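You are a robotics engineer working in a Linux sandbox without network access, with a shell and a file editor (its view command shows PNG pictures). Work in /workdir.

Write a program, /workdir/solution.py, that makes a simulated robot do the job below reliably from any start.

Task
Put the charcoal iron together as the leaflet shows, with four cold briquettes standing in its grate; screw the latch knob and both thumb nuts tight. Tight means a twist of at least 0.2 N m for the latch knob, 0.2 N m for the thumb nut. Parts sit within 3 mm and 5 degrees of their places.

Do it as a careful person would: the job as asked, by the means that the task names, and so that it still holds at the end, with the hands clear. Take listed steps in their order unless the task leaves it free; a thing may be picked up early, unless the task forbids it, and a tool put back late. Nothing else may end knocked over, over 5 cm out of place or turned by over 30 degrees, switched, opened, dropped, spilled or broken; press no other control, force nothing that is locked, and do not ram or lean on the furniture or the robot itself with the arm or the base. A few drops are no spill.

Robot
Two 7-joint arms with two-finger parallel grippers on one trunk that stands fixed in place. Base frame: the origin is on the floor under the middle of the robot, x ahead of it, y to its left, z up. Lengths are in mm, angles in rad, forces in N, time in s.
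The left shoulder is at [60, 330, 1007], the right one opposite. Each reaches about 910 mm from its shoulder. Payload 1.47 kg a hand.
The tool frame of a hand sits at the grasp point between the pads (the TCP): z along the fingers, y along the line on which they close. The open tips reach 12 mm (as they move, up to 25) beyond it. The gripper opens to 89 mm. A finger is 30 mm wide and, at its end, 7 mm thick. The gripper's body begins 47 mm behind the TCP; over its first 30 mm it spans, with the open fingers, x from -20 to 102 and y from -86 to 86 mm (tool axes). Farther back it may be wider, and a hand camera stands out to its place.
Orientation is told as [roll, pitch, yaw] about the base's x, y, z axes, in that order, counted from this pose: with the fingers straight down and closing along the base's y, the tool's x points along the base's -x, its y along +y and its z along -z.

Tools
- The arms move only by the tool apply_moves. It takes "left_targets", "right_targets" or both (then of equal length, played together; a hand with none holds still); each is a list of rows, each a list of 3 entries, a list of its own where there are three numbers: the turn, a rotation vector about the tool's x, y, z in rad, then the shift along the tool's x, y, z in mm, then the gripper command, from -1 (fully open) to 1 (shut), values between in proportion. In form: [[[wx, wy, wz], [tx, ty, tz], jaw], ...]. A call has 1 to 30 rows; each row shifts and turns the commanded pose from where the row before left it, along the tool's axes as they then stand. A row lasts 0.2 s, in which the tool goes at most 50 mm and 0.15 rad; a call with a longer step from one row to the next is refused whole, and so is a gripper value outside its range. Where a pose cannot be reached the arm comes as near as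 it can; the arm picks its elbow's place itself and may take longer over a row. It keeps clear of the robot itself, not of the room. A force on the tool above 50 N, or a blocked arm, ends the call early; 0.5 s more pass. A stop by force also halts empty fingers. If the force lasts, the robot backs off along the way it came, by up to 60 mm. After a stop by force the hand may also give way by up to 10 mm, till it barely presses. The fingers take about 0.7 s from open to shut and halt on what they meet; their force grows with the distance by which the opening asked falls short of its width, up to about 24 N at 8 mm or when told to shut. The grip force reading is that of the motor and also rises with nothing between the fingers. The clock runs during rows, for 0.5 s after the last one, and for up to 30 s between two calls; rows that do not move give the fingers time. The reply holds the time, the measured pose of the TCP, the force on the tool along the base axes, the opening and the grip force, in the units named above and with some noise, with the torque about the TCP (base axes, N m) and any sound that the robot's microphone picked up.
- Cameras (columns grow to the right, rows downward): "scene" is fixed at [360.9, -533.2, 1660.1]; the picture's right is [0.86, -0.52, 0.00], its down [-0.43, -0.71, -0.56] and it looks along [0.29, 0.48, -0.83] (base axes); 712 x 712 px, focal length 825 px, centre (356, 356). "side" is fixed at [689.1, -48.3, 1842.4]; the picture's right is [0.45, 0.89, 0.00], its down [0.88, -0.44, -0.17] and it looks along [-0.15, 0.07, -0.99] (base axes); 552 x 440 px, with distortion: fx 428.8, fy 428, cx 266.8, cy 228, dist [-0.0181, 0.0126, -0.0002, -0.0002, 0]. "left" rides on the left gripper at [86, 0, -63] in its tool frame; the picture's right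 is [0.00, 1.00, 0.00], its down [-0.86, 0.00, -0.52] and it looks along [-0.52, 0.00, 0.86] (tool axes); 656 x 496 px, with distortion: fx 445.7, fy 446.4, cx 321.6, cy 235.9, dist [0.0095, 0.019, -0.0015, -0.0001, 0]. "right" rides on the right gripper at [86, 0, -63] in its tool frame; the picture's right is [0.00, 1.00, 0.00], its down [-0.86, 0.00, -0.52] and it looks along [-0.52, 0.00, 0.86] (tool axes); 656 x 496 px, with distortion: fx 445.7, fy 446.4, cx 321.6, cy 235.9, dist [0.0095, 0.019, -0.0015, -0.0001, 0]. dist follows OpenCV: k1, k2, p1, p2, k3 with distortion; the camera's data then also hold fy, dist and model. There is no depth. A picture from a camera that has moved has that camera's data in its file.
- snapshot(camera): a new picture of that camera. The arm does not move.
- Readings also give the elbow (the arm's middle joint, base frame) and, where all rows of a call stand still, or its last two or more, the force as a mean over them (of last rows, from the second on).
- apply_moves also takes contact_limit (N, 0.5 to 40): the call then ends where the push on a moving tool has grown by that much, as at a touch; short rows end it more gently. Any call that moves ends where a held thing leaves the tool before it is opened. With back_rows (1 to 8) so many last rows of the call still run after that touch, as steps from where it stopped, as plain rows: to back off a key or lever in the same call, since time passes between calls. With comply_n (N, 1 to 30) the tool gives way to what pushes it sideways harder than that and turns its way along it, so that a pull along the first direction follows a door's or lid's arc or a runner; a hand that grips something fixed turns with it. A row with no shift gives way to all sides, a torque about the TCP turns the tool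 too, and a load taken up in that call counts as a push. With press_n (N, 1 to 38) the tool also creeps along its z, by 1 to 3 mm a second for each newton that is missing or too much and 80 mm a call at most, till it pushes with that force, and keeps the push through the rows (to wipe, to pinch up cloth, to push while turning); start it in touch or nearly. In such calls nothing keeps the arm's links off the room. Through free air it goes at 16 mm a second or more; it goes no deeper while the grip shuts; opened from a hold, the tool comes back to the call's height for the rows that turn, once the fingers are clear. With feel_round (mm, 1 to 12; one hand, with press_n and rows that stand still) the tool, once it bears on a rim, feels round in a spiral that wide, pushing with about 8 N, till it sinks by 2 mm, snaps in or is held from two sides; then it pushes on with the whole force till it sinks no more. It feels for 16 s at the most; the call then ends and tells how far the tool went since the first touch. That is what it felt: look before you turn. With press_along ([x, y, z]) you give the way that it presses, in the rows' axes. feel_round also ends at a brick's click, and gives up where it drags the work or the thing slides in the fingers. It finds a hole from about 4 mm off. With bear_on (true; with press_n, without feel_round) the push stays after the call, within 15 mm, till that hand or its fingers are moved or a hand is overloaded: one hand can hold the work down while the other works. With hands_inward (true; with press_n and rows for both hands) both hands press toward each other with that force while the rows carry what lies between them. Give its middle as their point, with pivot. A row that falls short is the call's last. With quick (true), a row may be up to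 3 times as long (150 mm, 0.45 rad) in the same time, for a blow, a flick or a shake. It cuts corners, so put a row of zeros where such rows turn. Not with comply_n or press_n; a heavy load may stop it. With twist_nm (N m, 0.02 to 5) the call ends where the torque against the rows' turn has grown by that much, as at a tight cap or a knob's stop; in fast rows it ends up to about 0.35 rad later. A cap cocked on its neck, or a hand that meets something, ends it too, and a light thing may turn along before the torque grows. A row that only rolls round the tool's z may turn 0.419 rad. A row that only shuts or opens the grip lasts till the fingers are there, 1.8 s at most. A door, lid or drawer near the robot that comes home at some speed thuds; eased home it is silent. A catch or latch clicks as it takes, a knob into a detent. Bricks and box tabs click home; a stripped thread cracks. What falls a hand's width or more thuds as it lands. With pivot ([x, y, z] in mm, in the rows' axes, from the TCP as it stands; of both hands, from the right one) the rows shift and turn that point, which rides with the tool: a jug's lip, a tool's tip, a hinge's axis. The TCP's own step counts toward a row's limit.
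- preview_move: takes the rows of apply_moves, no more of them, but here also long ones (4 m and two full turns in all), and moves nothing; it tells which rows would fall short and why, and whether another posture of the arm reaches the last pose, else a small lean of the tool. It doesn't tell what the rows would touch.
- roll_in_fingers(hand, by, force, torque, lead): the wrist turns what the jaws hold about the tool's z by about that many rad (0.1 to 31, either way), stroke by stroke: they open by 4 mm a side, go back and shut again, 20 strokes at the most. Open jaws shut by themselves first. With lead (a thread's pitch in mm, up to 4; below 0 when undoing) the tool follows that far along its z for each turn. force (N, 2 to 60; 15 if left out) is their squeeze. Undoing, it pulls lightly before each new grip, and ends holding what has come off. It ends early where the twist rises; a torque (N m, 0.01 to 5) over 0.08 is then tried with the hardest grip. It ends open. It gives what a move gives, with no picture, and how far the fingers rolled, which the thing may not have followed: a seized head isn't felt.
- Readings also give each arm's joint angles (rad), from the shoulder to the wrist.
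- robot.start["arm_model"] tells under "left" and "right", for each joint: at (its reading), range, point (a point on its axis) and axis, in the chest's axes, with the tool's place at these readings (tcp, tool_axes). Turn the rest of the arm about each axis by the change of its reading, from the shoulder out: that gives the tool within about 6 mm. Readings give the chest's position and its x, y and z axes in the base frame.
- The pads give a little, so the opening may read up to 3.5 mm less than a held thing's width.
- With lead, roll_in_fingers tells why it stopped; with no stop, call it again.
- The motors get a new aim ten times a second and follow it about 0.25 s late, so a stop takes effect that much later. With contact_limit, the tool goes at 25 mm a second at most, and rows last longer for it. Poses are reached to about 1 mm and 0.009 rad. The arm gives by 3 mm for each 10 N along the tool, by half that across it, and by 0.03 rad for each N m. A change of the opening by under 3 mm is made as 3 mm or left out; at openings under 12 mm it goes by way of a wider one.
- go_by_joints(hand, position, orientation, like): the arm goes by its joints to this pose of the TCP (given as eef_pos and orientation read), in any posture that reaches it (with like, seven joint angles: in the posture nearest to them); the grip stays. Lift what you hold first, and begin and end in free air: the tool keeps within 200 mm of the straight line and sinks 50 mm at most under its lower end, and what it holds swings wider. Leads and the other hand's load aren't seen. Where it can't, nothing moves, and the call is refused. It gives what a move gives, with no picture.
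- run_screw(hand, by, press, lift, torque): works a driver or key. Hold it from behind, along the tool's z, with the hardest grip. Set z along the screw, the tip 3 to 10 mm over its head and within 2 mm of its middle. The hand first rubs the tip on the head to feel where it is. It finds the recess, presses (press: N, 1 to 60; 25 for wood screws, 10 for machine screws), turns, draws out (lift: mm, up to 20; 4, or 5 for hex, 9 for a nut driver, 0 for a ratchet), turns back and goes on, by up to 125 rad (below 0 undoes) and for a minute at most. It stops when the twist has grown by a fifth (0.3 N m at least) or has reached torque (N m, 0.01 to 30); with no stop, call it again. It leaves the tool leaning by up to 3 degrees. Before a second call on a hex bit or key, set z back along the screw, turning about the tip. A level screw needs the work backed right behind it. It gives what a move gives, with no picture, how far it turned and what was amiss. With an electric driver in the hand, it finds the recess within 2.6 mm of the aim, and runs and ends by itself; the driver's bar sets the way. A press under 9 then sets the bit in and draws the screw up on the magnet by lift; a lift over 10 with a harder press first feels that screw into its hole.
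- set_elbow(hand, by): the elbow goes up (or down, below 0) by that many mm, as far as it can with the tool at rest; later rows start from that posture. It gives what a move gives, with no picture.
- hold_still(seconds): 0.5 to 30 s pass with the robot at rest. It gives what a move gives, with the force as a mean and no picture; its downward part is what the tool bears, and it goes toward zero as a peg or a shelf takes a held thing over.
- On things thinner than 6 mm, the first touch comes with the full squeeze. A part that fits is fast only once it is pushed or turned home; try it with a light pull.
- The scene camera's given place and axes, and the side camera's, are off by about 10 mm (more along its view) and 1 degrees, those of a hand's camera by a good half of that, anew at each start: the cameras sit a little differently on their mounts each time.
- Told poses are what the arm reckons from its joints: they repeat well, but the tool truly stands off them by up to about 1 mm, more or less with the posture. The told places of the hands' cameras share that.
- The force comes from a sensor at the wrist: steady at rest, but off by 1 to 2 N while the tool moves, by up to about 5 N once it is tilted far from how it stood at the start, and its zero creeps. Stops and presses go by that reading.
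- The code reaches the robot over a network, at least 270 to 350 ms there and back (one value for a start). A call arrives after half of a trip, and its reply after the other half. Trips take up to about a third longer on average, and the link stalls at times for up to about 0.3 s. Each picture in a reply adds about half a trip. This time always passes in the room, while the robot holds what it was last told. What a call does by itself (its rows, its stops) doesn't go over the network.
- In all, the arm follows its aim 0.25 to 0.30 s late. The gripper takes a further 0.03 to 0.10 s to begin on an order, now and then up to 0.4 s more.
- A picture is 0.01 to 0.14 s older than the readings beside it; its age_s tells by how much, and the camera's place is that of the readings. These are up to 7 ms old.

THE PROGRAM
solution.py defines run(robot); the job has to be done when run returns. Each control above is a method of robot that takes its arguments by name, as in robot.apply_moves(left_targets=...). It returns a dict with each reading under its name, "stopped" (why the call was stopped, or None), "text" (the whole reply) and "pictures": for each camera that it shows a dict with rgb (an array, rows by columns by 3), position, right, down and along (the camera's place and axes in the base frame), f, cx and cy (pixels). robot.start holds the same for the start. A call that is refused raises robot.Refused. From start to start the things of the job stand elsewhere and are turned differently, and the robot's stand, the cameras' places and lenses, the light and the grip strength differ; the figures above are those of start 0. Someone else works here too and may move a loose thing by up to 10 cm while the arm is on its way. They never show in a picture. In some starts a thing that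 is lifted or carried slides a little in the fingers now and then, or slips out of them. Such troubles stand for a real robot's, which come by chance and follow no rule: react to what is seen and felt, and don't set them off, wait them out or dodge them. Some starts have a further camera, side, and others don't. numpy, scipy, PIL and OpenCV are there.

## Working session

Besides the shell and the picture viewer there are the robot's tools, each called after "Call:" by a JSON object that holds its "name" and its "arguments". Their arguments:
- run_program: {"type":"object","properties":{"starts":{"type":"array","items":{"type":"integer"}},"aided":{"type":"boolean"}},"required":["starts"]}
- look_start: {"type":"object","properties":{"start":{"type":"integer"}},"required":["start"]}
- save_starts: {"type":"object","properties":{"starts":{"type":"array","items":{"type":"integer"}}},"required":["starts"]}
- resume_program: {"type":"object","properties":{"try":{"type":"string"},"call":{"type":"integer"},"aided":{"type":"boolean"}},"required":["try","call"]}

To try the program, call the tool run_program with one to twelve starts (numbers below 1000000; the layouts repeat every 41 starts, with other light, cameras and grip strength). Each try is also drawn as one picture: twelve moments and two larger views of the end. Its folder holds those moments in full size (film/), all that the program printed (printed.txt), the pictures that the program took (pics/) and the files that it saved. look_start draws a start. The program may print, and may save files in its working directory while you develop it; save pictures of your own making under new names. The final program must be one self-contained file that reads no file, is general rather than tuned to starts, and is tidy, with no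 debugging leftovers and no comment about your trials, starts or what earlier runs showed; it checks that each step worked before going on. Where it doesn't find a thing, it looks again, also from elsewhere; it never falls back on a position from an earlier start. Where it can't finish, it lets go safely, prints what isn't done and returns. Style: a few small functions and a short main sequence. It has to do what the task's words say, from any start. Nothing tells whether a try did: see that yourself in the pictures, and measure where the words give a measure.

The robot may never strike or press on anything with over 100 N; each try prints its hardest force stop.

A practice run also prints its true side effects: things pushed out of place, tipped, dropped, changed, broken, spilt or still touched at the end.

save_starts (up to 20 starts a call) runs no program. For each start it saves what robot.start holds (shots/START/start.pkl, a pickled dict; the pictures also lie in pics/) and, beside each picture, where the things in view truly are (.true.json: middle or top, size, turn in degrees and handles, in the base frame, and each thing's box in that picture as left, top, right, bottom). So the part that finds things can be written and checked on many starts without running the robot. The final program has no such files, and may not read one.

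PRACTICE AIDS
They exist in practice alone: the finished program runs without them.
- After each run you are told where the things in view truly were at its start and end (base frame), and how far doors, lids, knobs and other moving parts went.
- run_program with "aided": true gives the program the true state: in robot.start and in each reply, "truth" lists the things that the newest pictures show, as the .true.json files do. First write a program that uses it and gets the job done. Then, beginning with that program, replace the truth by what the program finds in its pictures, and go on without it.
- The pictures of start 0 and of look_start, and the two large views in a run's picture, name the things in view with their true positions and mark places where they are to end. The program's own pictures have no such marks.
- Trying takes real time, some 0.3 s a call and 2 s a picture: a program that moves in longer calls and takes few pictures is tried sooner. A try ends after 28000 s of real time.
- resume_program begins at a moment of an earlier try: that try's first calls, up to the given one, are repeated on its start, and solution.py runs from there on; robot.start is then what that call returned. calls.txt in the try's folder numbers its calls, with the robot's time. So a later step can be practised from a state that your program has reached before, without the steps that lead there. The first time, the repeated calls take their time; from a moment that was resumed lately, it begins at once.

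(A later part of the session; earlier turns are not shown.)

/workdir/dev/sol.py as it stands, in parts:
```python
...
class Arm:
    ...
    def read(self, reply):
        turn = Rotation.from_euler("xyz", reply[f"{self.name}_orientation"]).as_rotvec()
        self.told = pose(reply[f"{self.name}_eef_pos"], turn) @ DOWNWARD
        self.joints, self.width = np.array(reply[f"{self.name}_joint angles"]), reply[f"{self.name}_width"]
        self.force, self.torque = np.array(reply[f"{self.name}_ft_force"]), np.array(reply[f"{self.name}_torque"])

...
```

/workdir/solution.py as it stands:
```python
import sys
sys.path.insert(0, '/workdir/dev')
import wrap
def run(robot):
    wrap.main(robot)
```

```bash
cd /workdir; sed -n 1,480p dev/sol.py
```

```text
"""Assembles the charcoal iron in the order of its leaflet.

Poses are 4 x 4 matrices in the base frame, lengths are in mm. Every part has a model made of
convex solids, which is fitted to the edges in the hand cameras' pictures and also serves to
plan grasps and paths that touch nothing else.
"""
import itertools
from collections import namedtuple
from functools import lru_cache

import cv2
import numpy as np
from numpy.linalg import inv, norm
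from scipy.interpolate import CubicSpline
from scipy.ndimage import uniform_filter
from scipy.spatial import ConvexHull
from scipy.spatial.transform import Rotation


class Setback(Exception):
    """A step did not work and may be tried again."""


# ---------------------------------------------------------------- geometry

def pose(shift=(0, 0, 0), turn=(0, 0, 0)):
    matrix = np.eye(4)
    matrix[:3, :3] = Rotation.from_rotvec(turn).as_matrix()
    matrix[:3, 3] = shift
    return matrix


def poses(shifts, turns):
    matrices = np.tile(np.eye(4), (len(shifts), 1, 1))
    matrices[:, :3, :3], matrices[:, :3, 3] = Rotation.from_rotvec(turns).as_matrix(), shifts
    return matrices


def frame(axes, origin):
    return pose(origin, Rotation.from_matrix(np.transpose(axes)).as_rotvec())


def at(x=0.0, y=0.0, z=0.0):
    return pose((x, y, z))


def spun(axis, degrees):
    return pose(turn=np.eye(3)["xyz".index(axis)] * np.radians(degrees))


def vector(matrix):
    """Shift and rotation vector of a pose."""
    return np.r_[matrix[:3, 3], Rotation.from_matrix(matrix[:3, :3]).as_rotvec()]


def moved(matrix, points):
    return points @ matrix[:3, :3].T + matrix[:3, 3]


def lean(matrix):
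    """Degrees between a pose's z axis and the vertical."""
    return np.degrees(np.arccos(np.clip(matrix[2, 2], -1, 1)))


def heading(matrix):
    return np.degrees(np.arctan2(matrix[1, 0], matrix[0, 0]))


def ramp(value, low, high):
    return np.clip((value - low) / (high - low), 0, 1)


def apart(points, distance):
    """The indices of the points that are left if each one ousts the later ones near it."""
    kept = []
    for k, point in enumerate(points):
        if all(norm(point - points[other]) > distance for other in kept):
            kept.append(k)
    return kept


def circle(radius, x=0.0, y=0.0, corners=24):
    angle = np.arange(corners) * 2 * np.pi / corners
    return np.c_[x + radius * np.cos(angle), y + radius * np.sin(angle)]


def prism(outline, bottom, top):
    return np.array([(x, y, z) for x, y in outline for z in (bottom, top)])


def box(x0, x1, y0, y1, z0, z1):
    return np.array(list(itertools.product((x0, x1), (y0, y1), (z0, z1))), float)


def lathe(profile, x=0.0):
    return np.array([(*point, z) for radius, z in profile for point in circle(radius, x)])


def rounded(length, width, radius):
    return np.concatenate([circle(radius, a * (length / 2 - radius), b * (width / 2 - radius))
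                           for a in (1, -1) for b in (1, -1)])


def boat(stations, half_widths):
    x = np.linspace(stations[0], stations[-1], 20)
    y = CubicSpline(stations, half_widths)(x)
    return np.r_[np.c_[x, y], np.c_[x, -y]]


def skin(corners, spacing):
    """Points about that far apart on the surface of a convex solid."""
    points = []
    for triangle in corners[ConvexHull(corners).simplices]:
        steps = int(2 * np.ptp(triangle, axis=0).max() / spacing) + 1
        a, b = np.tril_indices(steps + 1)
        points.append(np.c_[steps - a, a - b, b] / steps @ triangle)
    points = np.concatenate(points)
    return np.r_[corners, points[np.unique(np.round(points / spacing), axis=0, return_index=True)[1]]]


BRASS, DARK, BROWN, STEEL, WOOD, PAPER = range(6)
EDGE = np.dtype([("point", float, 3), ("along", float, 3), ("faces", float, (2, 3)),
                 ("length", float), ("colour", int), ("solid", int)])


class Shape:
    """Convex solids as (colour, corners), with round holes as (radius, x, y, z, facing)."""

    def __init__(self, solids, holes=(), spacing=3.0):
        hulls = [ConvexHull(corners) for _, corners in solids]
        planes = [np.unique(hull.equations.round(4), axis=0) for hull in hulls]
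        self.planes = np.concatenate(planes)
        self.first = np.cumsum([0] + [len(p) for p in planes[:-1]])
        self.colours = np.array([colour for colour, _ in solids])
        self.solids = [hull.points[hull.vertices] for hull in hulls]
        self.corners = np.concatenate(self.solids)
        self.middle = (self.corners.min(0) + self.corners.max(0)) / 2
        self.radius = norm(self.corners - self.middle, axis=1).max()
        edges = np.array([(*edge, self.colours[k], k) for k, hull in enumerate(hulls)
                          for edge in self._hull_edges(hull, spacing)], EDGE)
        rims = [((x + radius * c, y + radius * s, z), (-s, c, 0), [(0, 0, facing)] * 2, radius / 2, 0, -1)
                for radius, x, y, z, facing in holes for c, s in circle(1, corners=12)]
        self.edges = np.r_[edges[~self._seams(edges)], np.array(rims, EDGE)]

    @staticmethod
    def _hull_edges(hull, spacing):
        for face, neighbours in enumerate(hull.neighbors):
            for k, other in enumerate(neighbours):
                normals = hull.equations[[face, other], :3]
                if other > face and normals[0] @ normals[1] < 0.99999:
                    a, b = hull.points[np.delete(hull.simplices[face], k)]
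                    length = norm(b - a)
                    count = max(1, round(length / spacing))
                    for i in range(count):
                        yield a + (b - a) * (i + 0.5) / count, (b - a) / length, normals, length / count

    def _seams(self, edges):
        """Which edges only mark where one solid runs on into another."""
        across = edges["faces"][:, 0] - edges["faces"][:, 1]
        across *= 0.3 / norm(across, axis=1, keepdims=True)
        inside = edges["point"] - 0.05 * edges["faces"].sum(1)
        foreign = np.arange(len(self.first)) != edges["solid"][:, None]
        return (((self.gaps(inside + across) < 0) | (self.gaps(inside - across) < 0)) & foreign).any(1)

    def gaps(self, points):
        """How far each point lies outside each solid, below 0 when inside."""
        return np.maximum.reduceat(points @ self.planes[:, :3].T + self.planes[:, 3], self.first, 1)

    def entries(self, eye, points, swell=-0.03):
        """Where the ray from the eye (0) to each point (1) enters each solid; inf for a miss."""
        near = self.planes[:, :3] @ eye + self.planes[:, 3] - swell
        far = points @ self.planes[:, :3].T + self.planes[:, 3] - swell
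        crossing = near / (near - far + 1e-12)
        enter = np.maximum.reduceat(np.where(far < near, crossing, 0), self.first, 1)
        leave = np.minimum.reduceat(np.where(far < near, 9, crossing), self.first, 1)
        return np.where(enter < leave, enter, np.inf)

    def seen_from(self, eye):
        """The edges that show from a point, and which of them are outlines."""
        edges = self.edges
        front = np.einsum("nij,nj->ni", edges["faces"], eye - edges["point"]) > 0
        sharp = (edges["faces"][:, 0] * edges["faces"][:, 1]).sum(1) < 0.75
        outline = front[:, 0] != front[:, 1]
        shown = outline | (front[:, 0] & (sharp | (edges["solid"] < 0)))
        shown[shown] = self.entries(eye, edges["point"][shown]).min(1) > 0.997
        return edges[shown], outline[shown]

# ---------------------------------------------------------------- the parts and the hand

CAMERA = pose((86.7, -0.7, -62.8), np.radians((-24.42, -24.42, 87.53)))
TABLE, TABLE_FRONT, BOARD_THICKNESS = 740.0, -235.0, 12.0
RIM, LID_THICKNESS = 70.0, 3.0
NOSE_STUD, REAR_PIN, LID_STUDS, STUD_TOP = 89.0, -119.9, (-95.5, 34.5), 98.0
RINGS = (-74.2, -38.2, 33.8, 69.8)


def stud(x, radius, bottom, top):
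    return lathe([(radius, bottom), (radius, top - 1), (radius - 1, top)], x)


def board_shape():
    pegs = [lathe([(4, 0), (4, 12)]) + (x, -118, 0) for x in (-125, -65)]
    rails = [box(x - 5, x + 5, 22, 68, 0, 9) for x in (242, 338)]
    return Shape([(WOOD, box(-430, 430, -160, 160, -BOARD_THICKNESS, 0))] + [(BROWN, rest) for rest in pegs + rails], spacing=8)


def body_shape():
    stations = (-126.6, -50, 0, 50, 90, 123.7)
    widths = np.array((58.8, 62.8, 58.5, 44.1, 24.3, 1.9))
    width = CubicSpline(stations, widths)

    def wall(profile, side):
        return np.array([(x, side * (width(x) - inset), z) for x, z in profile for inset in (0, 5.55)])

    def block(*ends):
        return np.array([(x, side * width(x), z) for x in ends for side in (1, -1) for z in (8, RIM)])

    teeth = -99.5 + 16 * np.arange(11)
    profiles = [[(x - 8, 8), (x + 8, 8), (x - 8, 61), (x + 8, 61), (x - 2.25, RIM), (x + 2.25, RIM)] for x in teeth]
    profiles += [[(-114.1, 8), (-114.1, RIM), (-107.5, 8), (-107.5, 61)],
                 [(68.5, 8), (68.5, 61), (74.25, RIM), (90, RIM), (90, 8)], [(90, 8), (90, RIM), (106.5, 8), (106.5, RIM)]]
    brass = [prism(boat((-127.7, *stations[1:-1], 124.5), widths + 1), 0, 10), block(-126.6, -114.1),
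             block(106.5, 123.7), stud(NOSE_STUD, 4, 8, 85), stud(REAR_PIN, 3, RIM, 80)]
    return Shape([(BRASS, solid) for solid in brass + [wall(p, side) for p in profiles for side in (1, -1)]])


def lid_shape():
    plate = prism(boat((-127.1, -50, 0, 50, 90, 127.6), (60.4, 64, 59.8, 45.9, 26.5, 1.4)), 0, LID_THICKNESS)
    bead = prism(boat((-124.2, -50, 0, 50, 90, 121.4), (56.4, 60, 55.8, 41.9, 22.5, 0.3)), LID_THICKNESS, 3.3)
    solids = [(BRASS, plate), (BRASS, bead), (BRASS, lathe([(12, 3), (12, 16)], np.mean(LID_STUDS)))]
    for x in LID_STUDS:
        solids += [(BRASS, lathe([(8, 3), (8, 16)], x)), (STEEL, stud(x, 4, 16, STUD_TOP))]
    return Shape(solids, [(4.6, NOSE_STUD, 0, 3.4, 1), (3.8, REAR_PIN, 0, 3.4, 1)])


def grate_shape():
    plate = prism(boat((-93.4, -30, 20, 60, 93.5), (53.3, 55.6, 51.2, 40, 24.5)), 3, 8)
    solids = [plate, box(-13.7, 9.3, -5.7, 5.7, 8, 45.3)] + [lathe([(17, 8), (17, 13)], x) for x in RINGS]
    vents = [(4.9, -80.2 + 19 * k, side * (36 if k < 7 else 31), 8, 1) for k in range(8) for side in (1, -1)]
    return Shape([(DARK, solid) for solid in solids], vents + [(15.6, x, 0, 13, 1) for x in RINGS])


def bar_shape(colour, length, width, corner, height):
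    return Shape([(colour, prism(rounded(length, width, corner), 0, height))],
                 [(4.55, x, 0, z, facing) for x in (-65, 65) for z, facing in ((0, -1), (height, 1))])


def turned_shape(sections, bore, *ends):
    return Shape([(colour, lathe(profile)) for colour, profile in sections],
                 [(bore, 0, 0, z, 1 if z else -1) for z in ends], spacing=2.5)


SHAPES = {
    "board": board_shape(),
    "leaflet": Shape([(PAPER, moved(at(z=9.5) @ spun("x", -31), box(-210, 210, 0, 1, 0, 297)))], spacing=8),
    "body": body_shape(),
    "lid": lid_shape(),
    "grate": grate_shape(),
    "shield": bar_shape(STEEL, 160, 50, 18, 3),
    "handle": bar_shape(BROWN, 164, 28, 12, 22),
    "briquette": turned_shape([(DARK, [(12.6, 0), (13.6, 0.9), (14, 2), (14, 38), (13.6, 39.1), (12.6, 40)])], 3.5, 0, 40),
    "knob": turned_shape([(BRASS, [(8.6, 0), (8.6, 11.7), (4.7, 18)]),
                          (BROWN, [(4.7, 18), (13.8, 21), (13.8, 33), (4.7, 37)])], 4.2, 0),
    "pillar": turned_shape([(BRASS, [(9.9, 0), (9.9, 4.7), (7.8, 7.5)]), (BRASS, [(7.8, 37.5), (9.9, 40.3), (9.9, 45)]),
                            (BRASS, [(7.8, 7.5), (9.3, 15), (10, 22.5), (9.3, 30), (7.8, 37.5)])], 4.1, 0, 45),
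    "nut": turned_shape([(BRASS, [(7, 0), (7, 4.5)]), (BRASS, [(13.5, 4.5), (13.5, 14)])], 3.8, 0, 14),
}


def tip(width):
    """How far the finger tips reach beyond the TCP."""
    return np.sqrt(55 ** 2 - (width / 2 - 8.5) ** 2) - 29.7


def finger_solids(width):
    out, back = 55 - 0.15 * width, -63 - 0.16 * width
    linkage = [(x, y, z) for x in (-12, 12) for y, z in ((3, -37), (18, -37), (out, back), (out, -85), (0, -85))]
    solids = [box(-15.5, 15.5, 0, 7.5, -40, 0), box(-8, 8, 0, 14, -45, -12), np.array(linkage)]
    return [(solid + (0, width / 2, tip(width))) * (1, side, 1) for solid in solids for side in (1, -1)]


@lru_cache(None)
def fingers(width):
    return Shape([(DARK, solid) for solid in finger_solids(width)], spacing=50)


@lru_cache(None)
def hand_points(width):
    """Points all over the hand, its camera and the wrist, in the tool frame."""
    palm = np.r_[box(-24, 24, -50, 50, -50, -45), box(-37, 37, -50, 50, -150, -145)]
    camera = np.r_[moved(CAMERA, box(-13, 13, -9, 17, -30, -4)), box(30, 40, -10, 10, -128, -116)]
    solids = finger_solids(width) + [camera, box(-59, -30, -25, 25, -118, -81), palm, lathe([(42, -270), (42, -150)])]
    spacings = [3.5] * 4 + [6] * 4 + [8, 20]
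    return np.concatenate([skin(*pair) for pair in zip(solids, spacings)]).astype(np.float32)


class Thing:
    """A part, or another thing on the table, and where it is taken to be."""

    def __init__(self, kind, place):
        self.kind, self.shape, self.pose = kind, SHAPES[kind], place
        self.loose, self.step, self.done = kind not in ("board", "leaflet", "body"), None, False
        self._drawn = None, None

    def middle(self):
        return moved(self.pose, self.shape.middle)

    def tops(self):
        """The cells of a room that the thing covers, and its height in each."""
        if self._drawn[0] is not self.pose:
            cells = Room.cells(moved(self.pose, self.shape.corners))
            window = tuple(slice(axis.min(), axis.max() + 2) for axis in cells)
            x, y = np.mgrid[window]
            ground = moved(inv(self.pose), np.c_[x.ravel(), y.ravel(), 0 * x.ravel()] + Room.CORNER)
            eye = moved(inv(self.pose), self.middle() * (1, 1, 0) + (0, 0, 1e6))
            depths = [self.shape.entries(eye, part, 0).min(1) for part in np.array_split(ground, 20)]
            self._drawn = self.pose, (window, 1e6 * (1 - np.concatenate(depths).reshape(x.shape)))
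        return self._drawn[1]


class Room:
    """How high the table and the things on it stand, millimetre by millimetre."""
    CORNER, SIZE = np.array([0, -900, 0]), (1300, 1800)

    def __init__(self, table, things):
        self.table = table
        self.heights = {0: np.full(self.SIZE, table, np.float32)}
        for thing in things:
            window, tops = thing.tops()
            self.heights[0][window] = np.maximum(self.heights[0][window], tops[:self.SIZE[0] - window[0].start])

    @classmethod
    def cells(cls, points):
        return tuple(np.clip((points[..., k] - (cls.CORNER[k] - 0.5)).astype(np.int32), 0, cls.SIZE[k] - 2) for k in (0, 1))

    def height(self, points, margin=0):
        """The greatest height within a margin of each point."""
        if margin not in self.heights:
            disc = cv2.getStructuringElement(cv2.MORPH_ELLIPSE, (5, 5))
            self.heights[margin] = cv2.dilate(self.heights[0], disc, iterations=margin // 2)
        return self.heights[margin][self.cells(points)]

    def gaps(self, poses, points, margin):
        """For each pose, how far its points could sink before one comes within the margin of something."""
        gaps = []
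        for some in np.array_split(np.asarray(poses, np.float32).reshape(-1, 4, 4), np.size(poses) // 3200 + 1):
            placed = points.astype(np.float32) @ some[:, :3, :3].transpose(0, 2, 1) + some[:, None, :3, 3]
            gaps.append((placed[..., 2] - self.height(placed, margin)).min(1))
        return np.concatenate(gaps)



# ---------------------------------------------------------------- fitting models to pictures

WOOD_HUE = 0.19, 0.31
VIEW_SPREAD = np.array([0.1, 0.1, 0.1, 4e-4, 4e-4, 4e-4])
SIZE_SPREAD = 0.012
UNIT = 4096


def colour_maps(rgb, cast):
    """Contrast channels and each pixel's likeness to each material, in parts of UNIT; and the cast left on the wood."""
    smooth = cv2.GaussianBlur(rgb.astype(np.float32), (0, 0), 0.9)
    red, green, blue = np.log(smooth + 14).transpose(2, 0, 1)
    redness, yellowness = red - green - cast[0], green - blue - cast[1]
    dimness = np.percentile(green, 80) - green
    glare = ramp(smooth[..., 1], 232, 246) * ramp(redness, 0.06, 0.03)
    brass = np.maximum(ramp(yellowness - 0.9 * redness, 0.25, 0.4), 0.8 * glare)
    dark = ramp(dimness, 0.55, 0.9) * ramp(yellowness, 0.36, 0.22)
    brown = ramp(redness - 0.55 * yellowness, 0.06, 0.13) * ramp(redness, 0.13, 0.2)
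    steel = ramp(yellowness, 0.14, 0.07) * ramp(redness, -0.08, -0.04) * (1 - dark)
    wood = ramp(yellowness, 0.17, 0.24) * (1 - brass) * (1 - brown) * (1 - dark)
    paper = ramp(dimness, 0.3, 0.1) * ramp(yellowness, 0.25, 0.18)
    contrast = np.dstack([(smooth.mean(2) / 255) ** 0.7, 1.5 * redness, 0.7 * yellowness])
    cast = [np.median(np.r_[hue[wood > 0.5] - usual, 0]) for hue, usual in zip((redness, yellowness), WOOD_HUE)]
    return (UNIT * contrast).astype(np.int16), (UNIT * np.stack([brass, dark, brown, steel, wood, paper])).astype(np.int16), cast


def sample(image, pixels):
    pixels = np.ascontiguousarray(pixels, np.float32)
    return cv2.remap(image, pixels, None, cv2.INTER_LINEAR, borderMode=cv2.BORDER_REPLICATE) / np.float32(UNIT)


class View:
    """One picture of a hand camera."""

    def __init__(self, arm, picture):
        self.arm, self.joints, self.width = arm, arm.joints, arm.width
        self.focal = np.array([picture["f"], picture.get("fy", picture["f"])])
        self.centre = np.array([picture["cx"], picture["cy"]])
        lens = np.c_[np.r_[np.diag(self.focal), [[0, 0]]], [*self.centre, 1]]
        rgb = cv2.undistort(picture["rgb"], lens, np.array(picture.get("dist", np.zeros(5)), float))
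        self.size = np.array(rgb.shape[1::-1])
        arm.cast = arm.cast or colour_maps(rgb, (0, 0))[2]
        self.contrast, self.materials, _ = colour_maps(rgb, arm.cast)
        self.told = frame([picture["right"], picture["down"], picture["along"]], picture["position"])
        self.update()

    def update(self):
        """Works the arm's present calibration into the poses of tool and camera."""
        self.tool = self.arm.correction(self.joints) @ self.told @ inv(CAMERA)
        self.pose = self.tool @ self.arm.camera()
        self.fingers = fingers(round(self.width)), self.tool

    def project(self, local):
        return local[..., :2] / np.maximum(local[..., 2:], 1) * self.focal + self.centre

    def shows(self, points, screens):
        """Which points lie in the picture, clear of the fingers and of (shape, pose) screens."""
        local = moved(inv(self.pose), points)
        pixels = self.project(local)
        shown = (local[:, 2] > 45) & (pixels > 9).all(1) & (pixels < self.size - 9).all(1)
        eye = self.pose[:3, 3]
        depths = norm(points - eye, axis=1)
        rays = (points - eye) / depths[:, None]
        for shape, place in (self.fingers, *screens):
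            toward = moved(place, shape.middle) - eye
            close = shown & ((rays @ toward) ** 2 > toward @ toward - (shape.radius + 2) ** 2)
            if close.any():
                back = inv(place)
                entries = shape.entries(moved(back, eye), moved(back, points[close]), 0.7).min(1)
                shown[close] = (1 - entries) * depths[close] < 2.5
        return shown

    def uncovered(self, screens):
        """The pixels that show neither the fingers nor one of the screens."""
        mask = np.pad(np.full(self.size[::-1] - 20, UNIT, np.int16), 10)
        for shape, place in (self.fingers, *screens):
            for solid in shape.solids:
                points = moved(inv(self.pose) @ place, solid)
                if points[:, 2].max() > 45:
                    pixels = np.clip(self.project(points), -9000, 9000).astype(np.int32)
                    cv2.fillConvexPoly(mask, cv2.convexHull(pixels), 0)
        return cv2.erode(mask, np.ones((5, 5)))

    def strange_edges(self, screens):
        """How near each pixel is to an edge that belongs to none of the screens."""
        slopes = [cv2.Sobel(self.contrast, cv2.CV_32F, *order) / UNIT for order in ((1, 0), (0, 1))]
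        edges = ramp(norm(slopes, axis=(0, 3)), 0.08, 0.4)
        for shape, place in screens:
            for pixel in self.project(self.contours(shape, place, screens)[1]):
                cv2.circle(edges, pixel.astype(int), 4, 0, -1)
        return UNIT * cv2.GaussianBlur(cv2.dilate(edges, np.ones((3, 3))), (0, 0), 2)

    def contours(self, shape, place, screens):
        """Visible edges, their points as the camera has them, outward normals and lengths in pixels."""
        local = inv(self.pose) @ place
        edges, outline = shape.seen_from(inv(local)[:3, 3])
        shown = self.shows(moved(place, edges["point"]), screens)
        edges, outline = edges[shown], outline[shown]
        points = moved(local, edges["point"])
        pixels = self.project(points)
        along = self.project(points + 0.1 * edges["along"] @ local[:3, :3].T) - pixels
        outward = self.project(points + 0.1 * edges["faces"].sum(1) @ local[:3, :3].T) - pixels
        scale = norm(along, axis=1) + 1e-9
        normals = np.c_[-along[:, 1], along[:, 0]] / scale[:, None]
        normals *= np.where((normals * outward).sum(1) < 0, -1, 1)[:, None]
        return np.where(outline, edges["colour"], -1), points, normals, 10 * scale * edges["length"]

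    def responses(self, colours, pixels, normals, blur):
        """For each edge at each of its pixels: the contrast across it, and how well the colours suit."""
        pixels, normals = pixels.astype(np.float32), normals[:, None].astype(np.float32)
        strength = norm(sample(self.contrast, pixels + blur * normals) - sample(self.contrast, pixels - blur * normals), axis=2)
        fitting = np.full_like(strength, 0.55)
        for colour in set(colours) - {-1}:
            inside, outside = (sample(self.materials[colour], (pixels + step * normals)[colours == colour]) for step in (-3, 3))
            fitting[colours == colour] = (0.3 + 0.7 * inside) * (1 - 0.6 * outside)
        return strength, fitting

    def match(self, shape, place, screens, reach):
        """For each visible edge: its point, normal, offset to the edge found, weight and length."""
        colours, points, normals, lengths = self.contours(shape, place, screens)
        if not len(points):
            return points, normals, lengths, lengths, lengths
        lines = self.project(points)[:, None] + normals[:, None] * np.arange(-reach - 1, reach + 2)[:, None]
        strength, fitting = self.responses(colours, lines, normals, 1)
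        before, here, after = strength[:, :-2], strength[:, 1:-1], strength[:, 2:]
        steps = np.arange(-reach, reach + 1)
        merit = (here >= np.maximum(before, after)) * here / (here + 0.08) * fitting[:, 1:-1]
        best = np.arange(len(points)), (merit * np.exp(-0.5 * (steps / reach) ** 2)).argmax(1)
```

```bash
cd /workdir; cat > dev/unused.py <<'E'
import ast,sys,collections,re
src=open('dev/sol.py').read()
t=ast.parse(src)
names=collections.Counter(re.findall(r'[A-Za-z_]\w*',src))
defs=[]
for n in ast.walk(t):
    if isinstance(n,(ast.FunctionDef,ast.ClassDef)): defs.append(n.name)
for n in t.body:
    if isinstance(n,ast.Assign):
        for tg in n.targets:
            for m in ast.walk(tg):
                if isinstance(m,ast.Name): defs.append(m.id)
    if isinstance(n,(ast.Import,ast.ImportFrom)):
        for a in n.names: defs.append(a.asname or a.name)
print('once',[d for d in defs if names[d]<2])
for f in ast.walk(t):
    if isinstance(f,ast.FunctionDef):
        st={m.id for m in ast.walk(f) if isinstance(m,ast.Name) and isinstance(m.ctx,ast.Store)}|{a.arg for a in f.args.args}
        ld={m.id for m in ast.walk(f) if isinstance(m,ast.Name) and isinstance(m.ctx,ast.Load)}
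        u=st-ld-{'_','self','cls'}
        if u: print(f.name,u)
print('longest',sorted([(f.end_lineno-f.lineno+1,f.name) for f in ast.walk(t) if isinstance(f,ast.FunctionDef)])[-10:])
print('maxline',max(map(len,src.splitlines())))
E
python dev/unused.py; grep -n "#" dev/sol.py; grep -n "open(\|truth\|print(\|import \|pickle" dev/sol.py; grep -n -B1 -A2 "^# ---" dev/sol.py | head -80
```

```text
once ['run']
longest [(18, 'lower'), (19, 'slides'), (20, 'drags'), (20, 'solve'), (21, 'settled'), (21, 'swing'), (21, 'tighten'), (22, 'leaning_places'), (23, 'fetch'), (35, 'pick')]
maxline 139
24:# ---------------------------------------------------------------- geometry
188:# ---------------------------------------------------------------- the parts and the hand
353:# ---------------------------------------------------------------- fitting models to pictures
582:# ---------------------------------------------------------------- finding things
798:# ---------------------------------------------------------------- the arms
802:BENT_BACK = -0.5  # with the sixth joint beyond this, go_by_joints may choose a posture and a way of its own
1048:# ---------------------------------------------------------------- planning grasps
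1245:# ---------------------------------------------------------------- keeping track of the things
1445:# ---------------------------------------------------------------- handling the parts
7:import itertools
8:from collections import namedtuple
9:from functools import lru_cache
11:import cv2
12:import numpy as np
13:from numpy.linalg import inv, norm
14:from scipy.interpolate import CubicSpline
15:from scipy.ndimage import uniform_filter
16:from scipy.spatial import ConvexHull
17:from scipy.spatial.transform import Rotation
1799:            print(f"Setback: {setback}.")
1813:            print(f"Setback: {setback}.")
1821:        print(f"Setback: {setback}.")
1826:    print(f"Not done: {left}." if left else "The iron is put together.")
23-
24:# ---------------------------------------------------------------- geometry
25-
26-def pose(shift=(0, 0, 0), turn=(0, 0, 0)):
--
187-
188:# ---------------------------------------------------------------- the parts and the hand
189-
190-CAMERA = pose((86.7, -0.7, -62.8), np.radians((-24.42, -24.42, 87.53)))
--
352-
353:# ---------------------------------------------------------------- fitting models to pictures
354-
355-WOOD_HUE = 0.19, 0.31
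--
581-
582:# ---------------------------------------------------------------- finding things
583-
584-CELL, SURE = 4, 0.5
--
797-    return max(guesses, key=lambda guess: support(shape, guess, views, screens))
798:# ---------------------------------------------------------------- the arms
799-
800-FULL_WIDTH = 88.8
--
1047-
1048:# ---------------------------------------------------------------- planning grasps
1049-
1050-GRIPS = {"grate": (11.4, -2.2, 33), "lid": (24, np.mean(LID_STUDS), 11), "shield": (50, 0, 1.5), "handle": (28, 0, 11),
--
1244-
1245:# ---------------------------------------------------------------- keeping track of the things
1246-
1247-PARTS = {"body": 1, "lid": 1, "grate": 1, "shield": 1, "handle": 1, **ROUND_PARTS}
--
1444-
1445:# ---------------------------------------------------------------- handling the parts
1446-
1447-Step = namedtuple("Step", "kind host seat entry thread")
```

```bash
cd /workdir; sed -n 1500,1830p dev/sol.py
```

```text
    """Takes a part, after a close look at it."""
    arm, grasp, part.pose = hop.arm, hop.grasp, hop.source
    bench.use(arm)
    roomy = bench.room(part).gaps(part.pose @ grasp, swept(hop.width), 2)[0] > 0.7
    arm.grip(round(hop.width + (PLAY if roomy else LEAST_PLAY)))
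    arm.hover(part.pose @ grasp, bench.wary_room(moved(part.pose, part.shape.corners)[:, 2].max() - bench.table))
    tilt = 0.2 if lean(part.pose) % 90 < 1 or lean(part.pose) % 90 > 89 else 3
    place, quality = bench.refit(part, [arm.snap()], spreads(3, 0.4, tilt, 4), widely=True)
    astray = norm(moved(place, part.shape.middle) - part.middle()) > 3
    if quality < (SURE if astray else 0.2 if part.kind in ROUND_PARTS else 0.3):
        bench.search(part)
        raise Setback(f"the {part.kind} is not where it was")
    part.pose, tool = place, place @ grasp
    if astray and np.isinf(options([arm], part.kind, place[None], hop.width, grasp[None], bench.room(part)).min()):
        raise Setback(f"the {part.kind} has moved")
    between_fingers = (0, 0, 1) - tool[2, 1] * tool[:3, 1]
    arm.move(at(*between_fingers / between_fingers[2] * (arm.tool()[2, 3] - tool[2, 3] - 10)) @ tool)
    if not arm.move(tool, stride=5, contact_limit=6) and arm.tool()[2, 3] > tool[2, 3] + 2:
        raise Setback(f"the fingers met something above the {part.kind}")
    shallow = moved(grasp, np.array([0, 0, tip(hop.width)]))[2] > -1 or bench.room(part).gaps(tool, swept(hop.width), 0)[0] < 2.2
    if part.kind == "lid" or part.kind == "shield" and shallow:
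        arm.move(at(z=-5) @ tool, stride=1, contact_limit=3)
    arm.grip(0)
    if not -4 < arm.width - hop.width < 2.5:
        arm.grip(round(max(arm.width, hop.width) + LEAST_PLAY))
        arm.withdraw(bench.room())
        bench.search(part)
        raise Setback(f"the {part.kind} is not rightly between the fingers")
    bench.things.remove(part)
    arm.load, arm.span, arm.taken = part, hop.width, arm.tool()
    arm.grasp = grasp @ at(*(inv(tool) @ arm.taken)[:3, 3] * (1, 0, 1))
    arm.withdraw(bench.room())
    if not check_load(arm):
        raise Setback(f"the {part.kind} hangs askew in the fingers")


def carry(bench, arm, targets):
    """Brings the load over the handiest of some poses, and gives that one."""
    room = bench.room()
    costs = options([arm], arm.load.kind, targets, arm.span, arm.grasp[None], room).ravel()
    if np.isinf(costs.min()):
        raise Setback(f"the {arm.load.kind} cannot be set down as it is held")
    arm.hover(targets[costs.argmin()] @ arm.grasp, room)
    return targets[costs.argmin()]


def lower(arm, target, entry):
    """Lowers the load into a seat that begins so far above the target. Tells whether it went home."""
    def height():
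        return (arm.tool() @ inv(arm.grasp))[2, 3] - target[2, 3]

    if not arm.move(at(z=entry + 6) @ target @ arm.grasp, stride=5, contact_limit=8):
        return False
    unguided = entry < 8 or arm.load.kind == "grate"
    if arm.move(at(z=-5 if unguided else entry - 10) @ target @ arm.grasp, stride=3, contact_limit=4) and unguided:
        return False
    for leeway, manner in ((1.8, {"comply_n": 2}), (2.4, {"feel_round": 4})):
        if height() > max(entry - 5, leeway):
            arm.press(0.8, press_n=6, **manner)
    if entry > 8 and height() < entry - 2:
        for force in (6, 8, 12):
            if height() > 1.5:
                arm.press(min(1.5 + height() / 14, 6), press_n=force, comply_n=2)
    return -5 < height() < (4.5 if entry > 8 else 2.4)


def release(bench, arm):
    part, arm.load = arm.load, None
    part.pose = arm.tool() @ inv(arm.grasp)
    arm.grip(round(arm.span + LEAST_PLAY + 1))
    bench.things.append(part)
    arm.withdraw(bench.room())
    return part


def set_down(bench, arm, targets):
    """Puts the load on the board or the table, and looks how it has come to rest."""
    target = carry(bench, arm, targets)
    doubt = 3 if check_load(arm) else 20
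    arm.move(at(z=doubt + 3) @ target @ arm.grasp, stride=15)
    arm.move(at(z=-doubt) @ target @ arm.grasp, stride=3, contact_limit=3)
    part = release(bench, arm)
    views = bench.look_around(part.middle(), 240, bench.room(), 2)
    place, quality = bench.refit(part, views, spreads(5, 2, 6, 10), widely=True)
    if quality < SURE:
        return bench.search(part)
    part.pose = settled(part.kind, place, views, screens_for(bench.things, part), bench.room(part))


def draw_out(bench, part):
    """Draws a flat part that cannot be gripped into the open, and finds it again. Tells whether there was a way."""
    cost, *way = min(drags(bench.arms, part, bench.room(part)), key=lambda option: option[0], default=[np.inf])
    if np.isinf(cost):
        return False
    arm, tool, shift = way
    bench.use(arm)
    arm.grip(0)
    arm.hover(tool, bench.room())
    arm.move(at(z=-5) @ tool, stride=4, contact_limit=3)
    arm.play([(np.eye(4), 0)] * 6 + arm.steps_to(shift @ arm.aimed(), stride=5), press_n=8)
    arm.withdraw(bench.room())
    bench.search(part)
    return True


def fetch(bench, step):
    """Picks a loose part for a step, by way of the board if it has to be turned or handed over. Gives the arm."""
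    board = bench.named("board")[0].pose
    for awkward in (45, 45, 99, 99, 99):
        if step.kind in bench.missing():
            bench.complete([])
        seats = alike(step.kind, seat_of(bench, step, step.thread))
        parts = [(part, bench.room(part)) for part in bench.next_parts(step.kind)]
        hops = [(best_hop(bench.arms, step.kind, part.pose, seats, room), part, True) for part, room in parts]
        if min(hop.cost for hop, *_ in hops) > 16:
            hops += [(detour(bench.arms, part, seats, board, room), part, False) for part, room in parts]
        if min(hop.cost for hop, *_ in hops) > awkward:
            hops += [(escape(bench.arms, part, board, room), part, False) for part, room in parts]
        hop, part, direct = min(hops, key=lambda option: option[0].cost)
        if hop.cost > awkward and step.kind in ("shield", "handle") and draw_out(bench, part):
            continue
        if not hop.arm:
            break
        pick(bench, part, hop)
        if direct:
            return hop.arm
        set_down(bench, hop.arm, alike(step.kind, hop.target))
    raise Setback(f"there is no way to bring the {step.kind} to its seat")


def insert(bench, arm, step):
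    """Puts the load in its seat and lets go."""
    host, = bench.named(step.host)
    target = carry(bench, arm, alike(step.kind, seat_of(bench, step, step.thread)))
    for _ in range(3):
        views = check_load(arm)
        if not views:
            raise Setback(f"the {step.kind} has shifted in the fingers")
        if step.kind == "nut" and boss_shows(arm.load.pose, views, []):
            raise Setback("the nut is upside down")
        seen = bench.refit(host, views, spreads(0.7, 0.4, 0.05, 0.2), screens_for([arm.load]))[0]
        if lower(arm, at(*(seen @ inv(host.pose) @ target - target)[:2, 3]) @ target, step.entry):
            return release(bench, arm)
        arm.withdraw(bench.room())
    raise Setback(f"the {step.kind} does not go into its seat")


def sits(bench, part, step, raised=0):
    """Looks at a part from two sides, and tells whether it is in its seat, or up to so far above it."""
    like = alike(part.kind, seat_of(bench, step))
    turn = inv(seat_of(bench, step)) @ like[np.argmax(like[:, :3, 0] @ part.pose[:3, 0])]
    views = bench.look_around(part.middle(), 220 + part.shape.radius / 2, bench.room(), 2)
    sighted, rated = None if part.kind == "lid" else bench.sight_iron(views), []
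    sighted = np.eye(4) if sighted is None else sighted
    for height in {0, raised / 2, raised}:
        part.pose = sighted @ seat_of(bench, step, height) @ turn
        rated.append(bench.refit(part, views, spreads(2, 2, 3, 2)))
    seen, quality = max(rated, key=lambda pair: pair[1])
    error = vector(inv(sighted @ seat_of(bench, step) @ turn) @ seen) * (1, 1, 1, 1, 1, part.kind not in ROUND_PARTS)
    part.pose = seat_of(bench, step) @ turn @ pose((*error[:2], np.clip(error[2], 0, raised)), (0, 0, error[5]))
    return quality > 0.25 and norm(error[:2]) < 3 and -4 < error[2] < raised + 3 and np.degrees(norm(error[3:])) < 5


def regrip(arm, tool, kind, free):
    """Opens, rolls back to a pose and shuts again. Gives that pose, moved toward where the force is as with free fingers."""
    roll = np.degrees(vector(inv(arm.aimed()) @ tool)[5])
    back = [(np.eye(4), opening(kind))] + [(spun("z", roll / 8), opening(kind))] * 8
    shift = inv(arm.aimed() @ spun("z", roll)) @ tool
    arm.play(back + [(shift, opening(kind)), (np.eye(4), opening(kind)), (np.eye(4), 0)])
    if abs(arm.width - GRIPS[kind][0]) > 4:
        raise Setback(f"the {kind} is not between the fingers")
    across = arm.told[:3, 1]
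    return at(*np.clip(0.08 * (arm.force - free) @ across, -0.6, 0.6) * across) @ tool


def greatest_twist(arm, zero):
    """Turns on in small steps, until the twist is well above the one asked for."""
    twist = 0
    for _ in range(18):
        arm.play([(spun("z", 1.8), 0)])
        twist = max(twist, arm.torque[2] - zero)
        if twist > 1.5 * TIGHT:
            break
    return twist


def tighten(arm, tool, half, kind):
    """Turns a part on in strokes about a pose. Gives the greatest twist that it has borne.

    If the fingers slip before the twist is well above the one asked for, further strokes draw the part tighter.
    """
    start, free, zero, twist = tool @ spun("z", -half), arm.force, arm.torque[2], 0
    stroke = [(at(z=PITCH * half / 180), 0)] + [(spun("z", 2 * half / (half // 4)), 0)] * int(half // 4)
    for _ in range(int(9 * 180 / half) + 4):
        start = regrip(arm, start, kind, free)
        if not arm.play(stroke, twist_nm=0.16):
            start = regrip(arm, start, kind, free)
            twist = greatest_twist(arm, zero)
        if twist > TIGHT / 2:
            break
    if not TIGHT / 2 < twist < 1.5 * TIGHT:
        return twist
    for _ in range(int(600 / half)):
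        start = regrip(arm, start, kind, free)
        arm.play(stroke)
    regrip(arm, start, kind, free)
    return max(twist, greatest_twist(arm, zero))


def screw(bench, part, step):
    """Turns a part down its stud until it is tight."""
    height = seat_of(bench, step)[2, 3] + TURNING_HEIGHTS[part.kind]
    tool = at(*part.pose[:2, 3], height) @ DOWNWARD @ at(z=-tip(GRIPS[part.kind][0]))
    arm, tool, half = stroke_window(bench.arms, part.kind, tool, bench.room(part))
    bench.use(arm)
    arm.grip(opening(part.kind))
    arm.hover(tool, bench.room())
    place, quality = bench.refit(part, [arm.snap()], spreads(1, 0.4, 0.1, 1))
    tool = at(*(place - part.pose)[:2, 3] * (quality > 0.4)) @ tool
    if not arm.move(tool, stride=5, contact_limit=6):
        raise Setback(f"the fingers met something beside the {part.kind}")
    twist = tighten(arm, tool, half, part.kind)
    arm.grip(opening(part.kind))
    arm.withdraw(bench.room())
    if twist < TIGHT or not sits(bench, part, step):
        raise Setback(f"the {part.kind} is not screwed home")


def unload(bench, arm):
    """Puts the load down: a round part on a free spot if that can be done, anything else where it was taken."""
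    part, room = arm.load, bench.room()
    spots = free_spots(bench.named("board")[0].pose, part.shape.radius, room)[:5] if part.kind in ROUND_PARTS else []
    for places in [standing_at(spot) for spot in spots] + [lying_at(spot, part.kind) for spot in spots]:
        if np.isfinite(options([arm], part.kind, places, arm.span, arm.grasp[None], room).min()):
            return set_down(bench, arm, places)
    arm.hover(arm.taken, room)
    arm.move(at(z=5) @ arm.taken, stride=5, contact_limit=10)
    arm.move(at(z=-3) @ arm.taken, stride=3, contact_limit=3)
    bench.search(release(bench, arm))


def recover(bench):
    """After a setback: puts down what is held, frees the hand and finds what was lost."""
    arm = bench.active
    part = arm.load
    if arm.lost_load():
        arm.load, part.pose = None, at(*(arm.tool() - arm.taken)[:2, 3]) @ arm.taken @ inv(arm.grasp)
        arm.withdraw(bench.room())
        return bench.search(part)
    if not part and arm.opening == 0:
        arm.grip(arm.width + PLAY)
    arm.withdraw(bench.room())
    if part:
        unload(bench, arm)


def confirm(bench, part, step):
    """Makes sure that a part is in its seat; if it isn't, finds out where it is."""
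    if not any(sits(bench, part, step, step.thread) for _ in range(2)):
        bench.search(part)
        raise Setback(f"the {step.kind} is not in its seat")
    part.loose, part.step = False, step


def steps_left(bench):
    return [step for step in STEPS if not any(part.step is step and part.done for part in bench.things)]


def carry_out(bench, step, setbacks):
    """Does what is left of one step of the leaflet."""
    if setbacks:
        recover(bench)
    if setbacks or step is STEPS[0]:
        bench.check_iron()
    if setbacks % 4 == 3:
        bench.review()
    if step.kind == ("briquette" if setbacks else "lid"):
        for briquette in [part for part in bench.named("briquette") if part.done]:
            confirm(bench, briquette, briquette.step)
    begun = [part for part in bench.things if part.step is step]
    part = begun[0] if begun else insert(bench, fetch(bench, step), step)
    confirm(bench, part, step)
    if step.thread:
        screw(bench, part, step)
    part.done = True


def assemble(bench):
    """Works through the leaflet, trying each step again after setbacks."""
    bench.begun, setbacks = True, 0
    for _ in range(5 * len(STEPS)):
        if not steps_left(bench) or setbacks == 10:
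            return
        try:
            carry_out(bench, steps_left(bench)[0], setbacks)
            setbacks = 0
            for arm in bench.arms:
                arm.tried.clear()
        except Setback as setback:
            print(f"Setback: {setback}.")
            setbacks += 1


def clear_hands(bench):
    """Puts down whatever is still held, and moves both arms away."""
    for _ in range(3):
        try:
            if bench.active.load or bench.active.opening == 0:
                recover(bench)
            for arm in bench.arms:
                bench.park(arm)
            return
        except Setback as setback:
            print(f"Setback: {setback}.")


def run(robot):
    bench = Bench(robot)
    try:
        bench.survey()
    except Setback as setback:
        print(f"Setback: {setback}.")
    if bench.named("body"):
        assemble(bench)
    clear_hands(bench)
    left = ", ".join(step.kind for step in steps_left(bench))
    print(f"Not done: {left}." if left else "The iron is put together.")
```

```bash
cd /workdir; cat dev/build.py; python - <<'E'
import re,ast
s=open('dev/sol.py').read()
t=re.sub(r'\n+(# -{20})',r'\n\n\n\1',s)
assert ast.dump(ast.parse(s))==ast.dump(ast.parse(t))
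open('solution.py','w').write(t)
open('dev/final_043.py','w').write(t)
E
diff dev/sol.py solution.py; python -c "import solution; print(solution.run)"; rm -rf __pycache__; df -h /workdir | tail -1; free -m
```

```text
import glob
src=''.join(open(f).read() for f in sorted(glob.glob('/workdir/dev/src/*.py')))
open('/workdir/dev/sol.py','w').write(src.rstrip()+'\n')
187a188
> 
352d352
< 
581a582
> 
797a799,800
> 
> 
1047d1049
< 
1244a1247
> 
1443a1447
> 
<function run at 0x7f848bdd89a0>
/dev/vda        252G  3.5G   78G   5% /
               total        used        free      shared  buff/cache   available
Mem:            3984         397        3471          13         353        3586
Swap:              0           0           0
```

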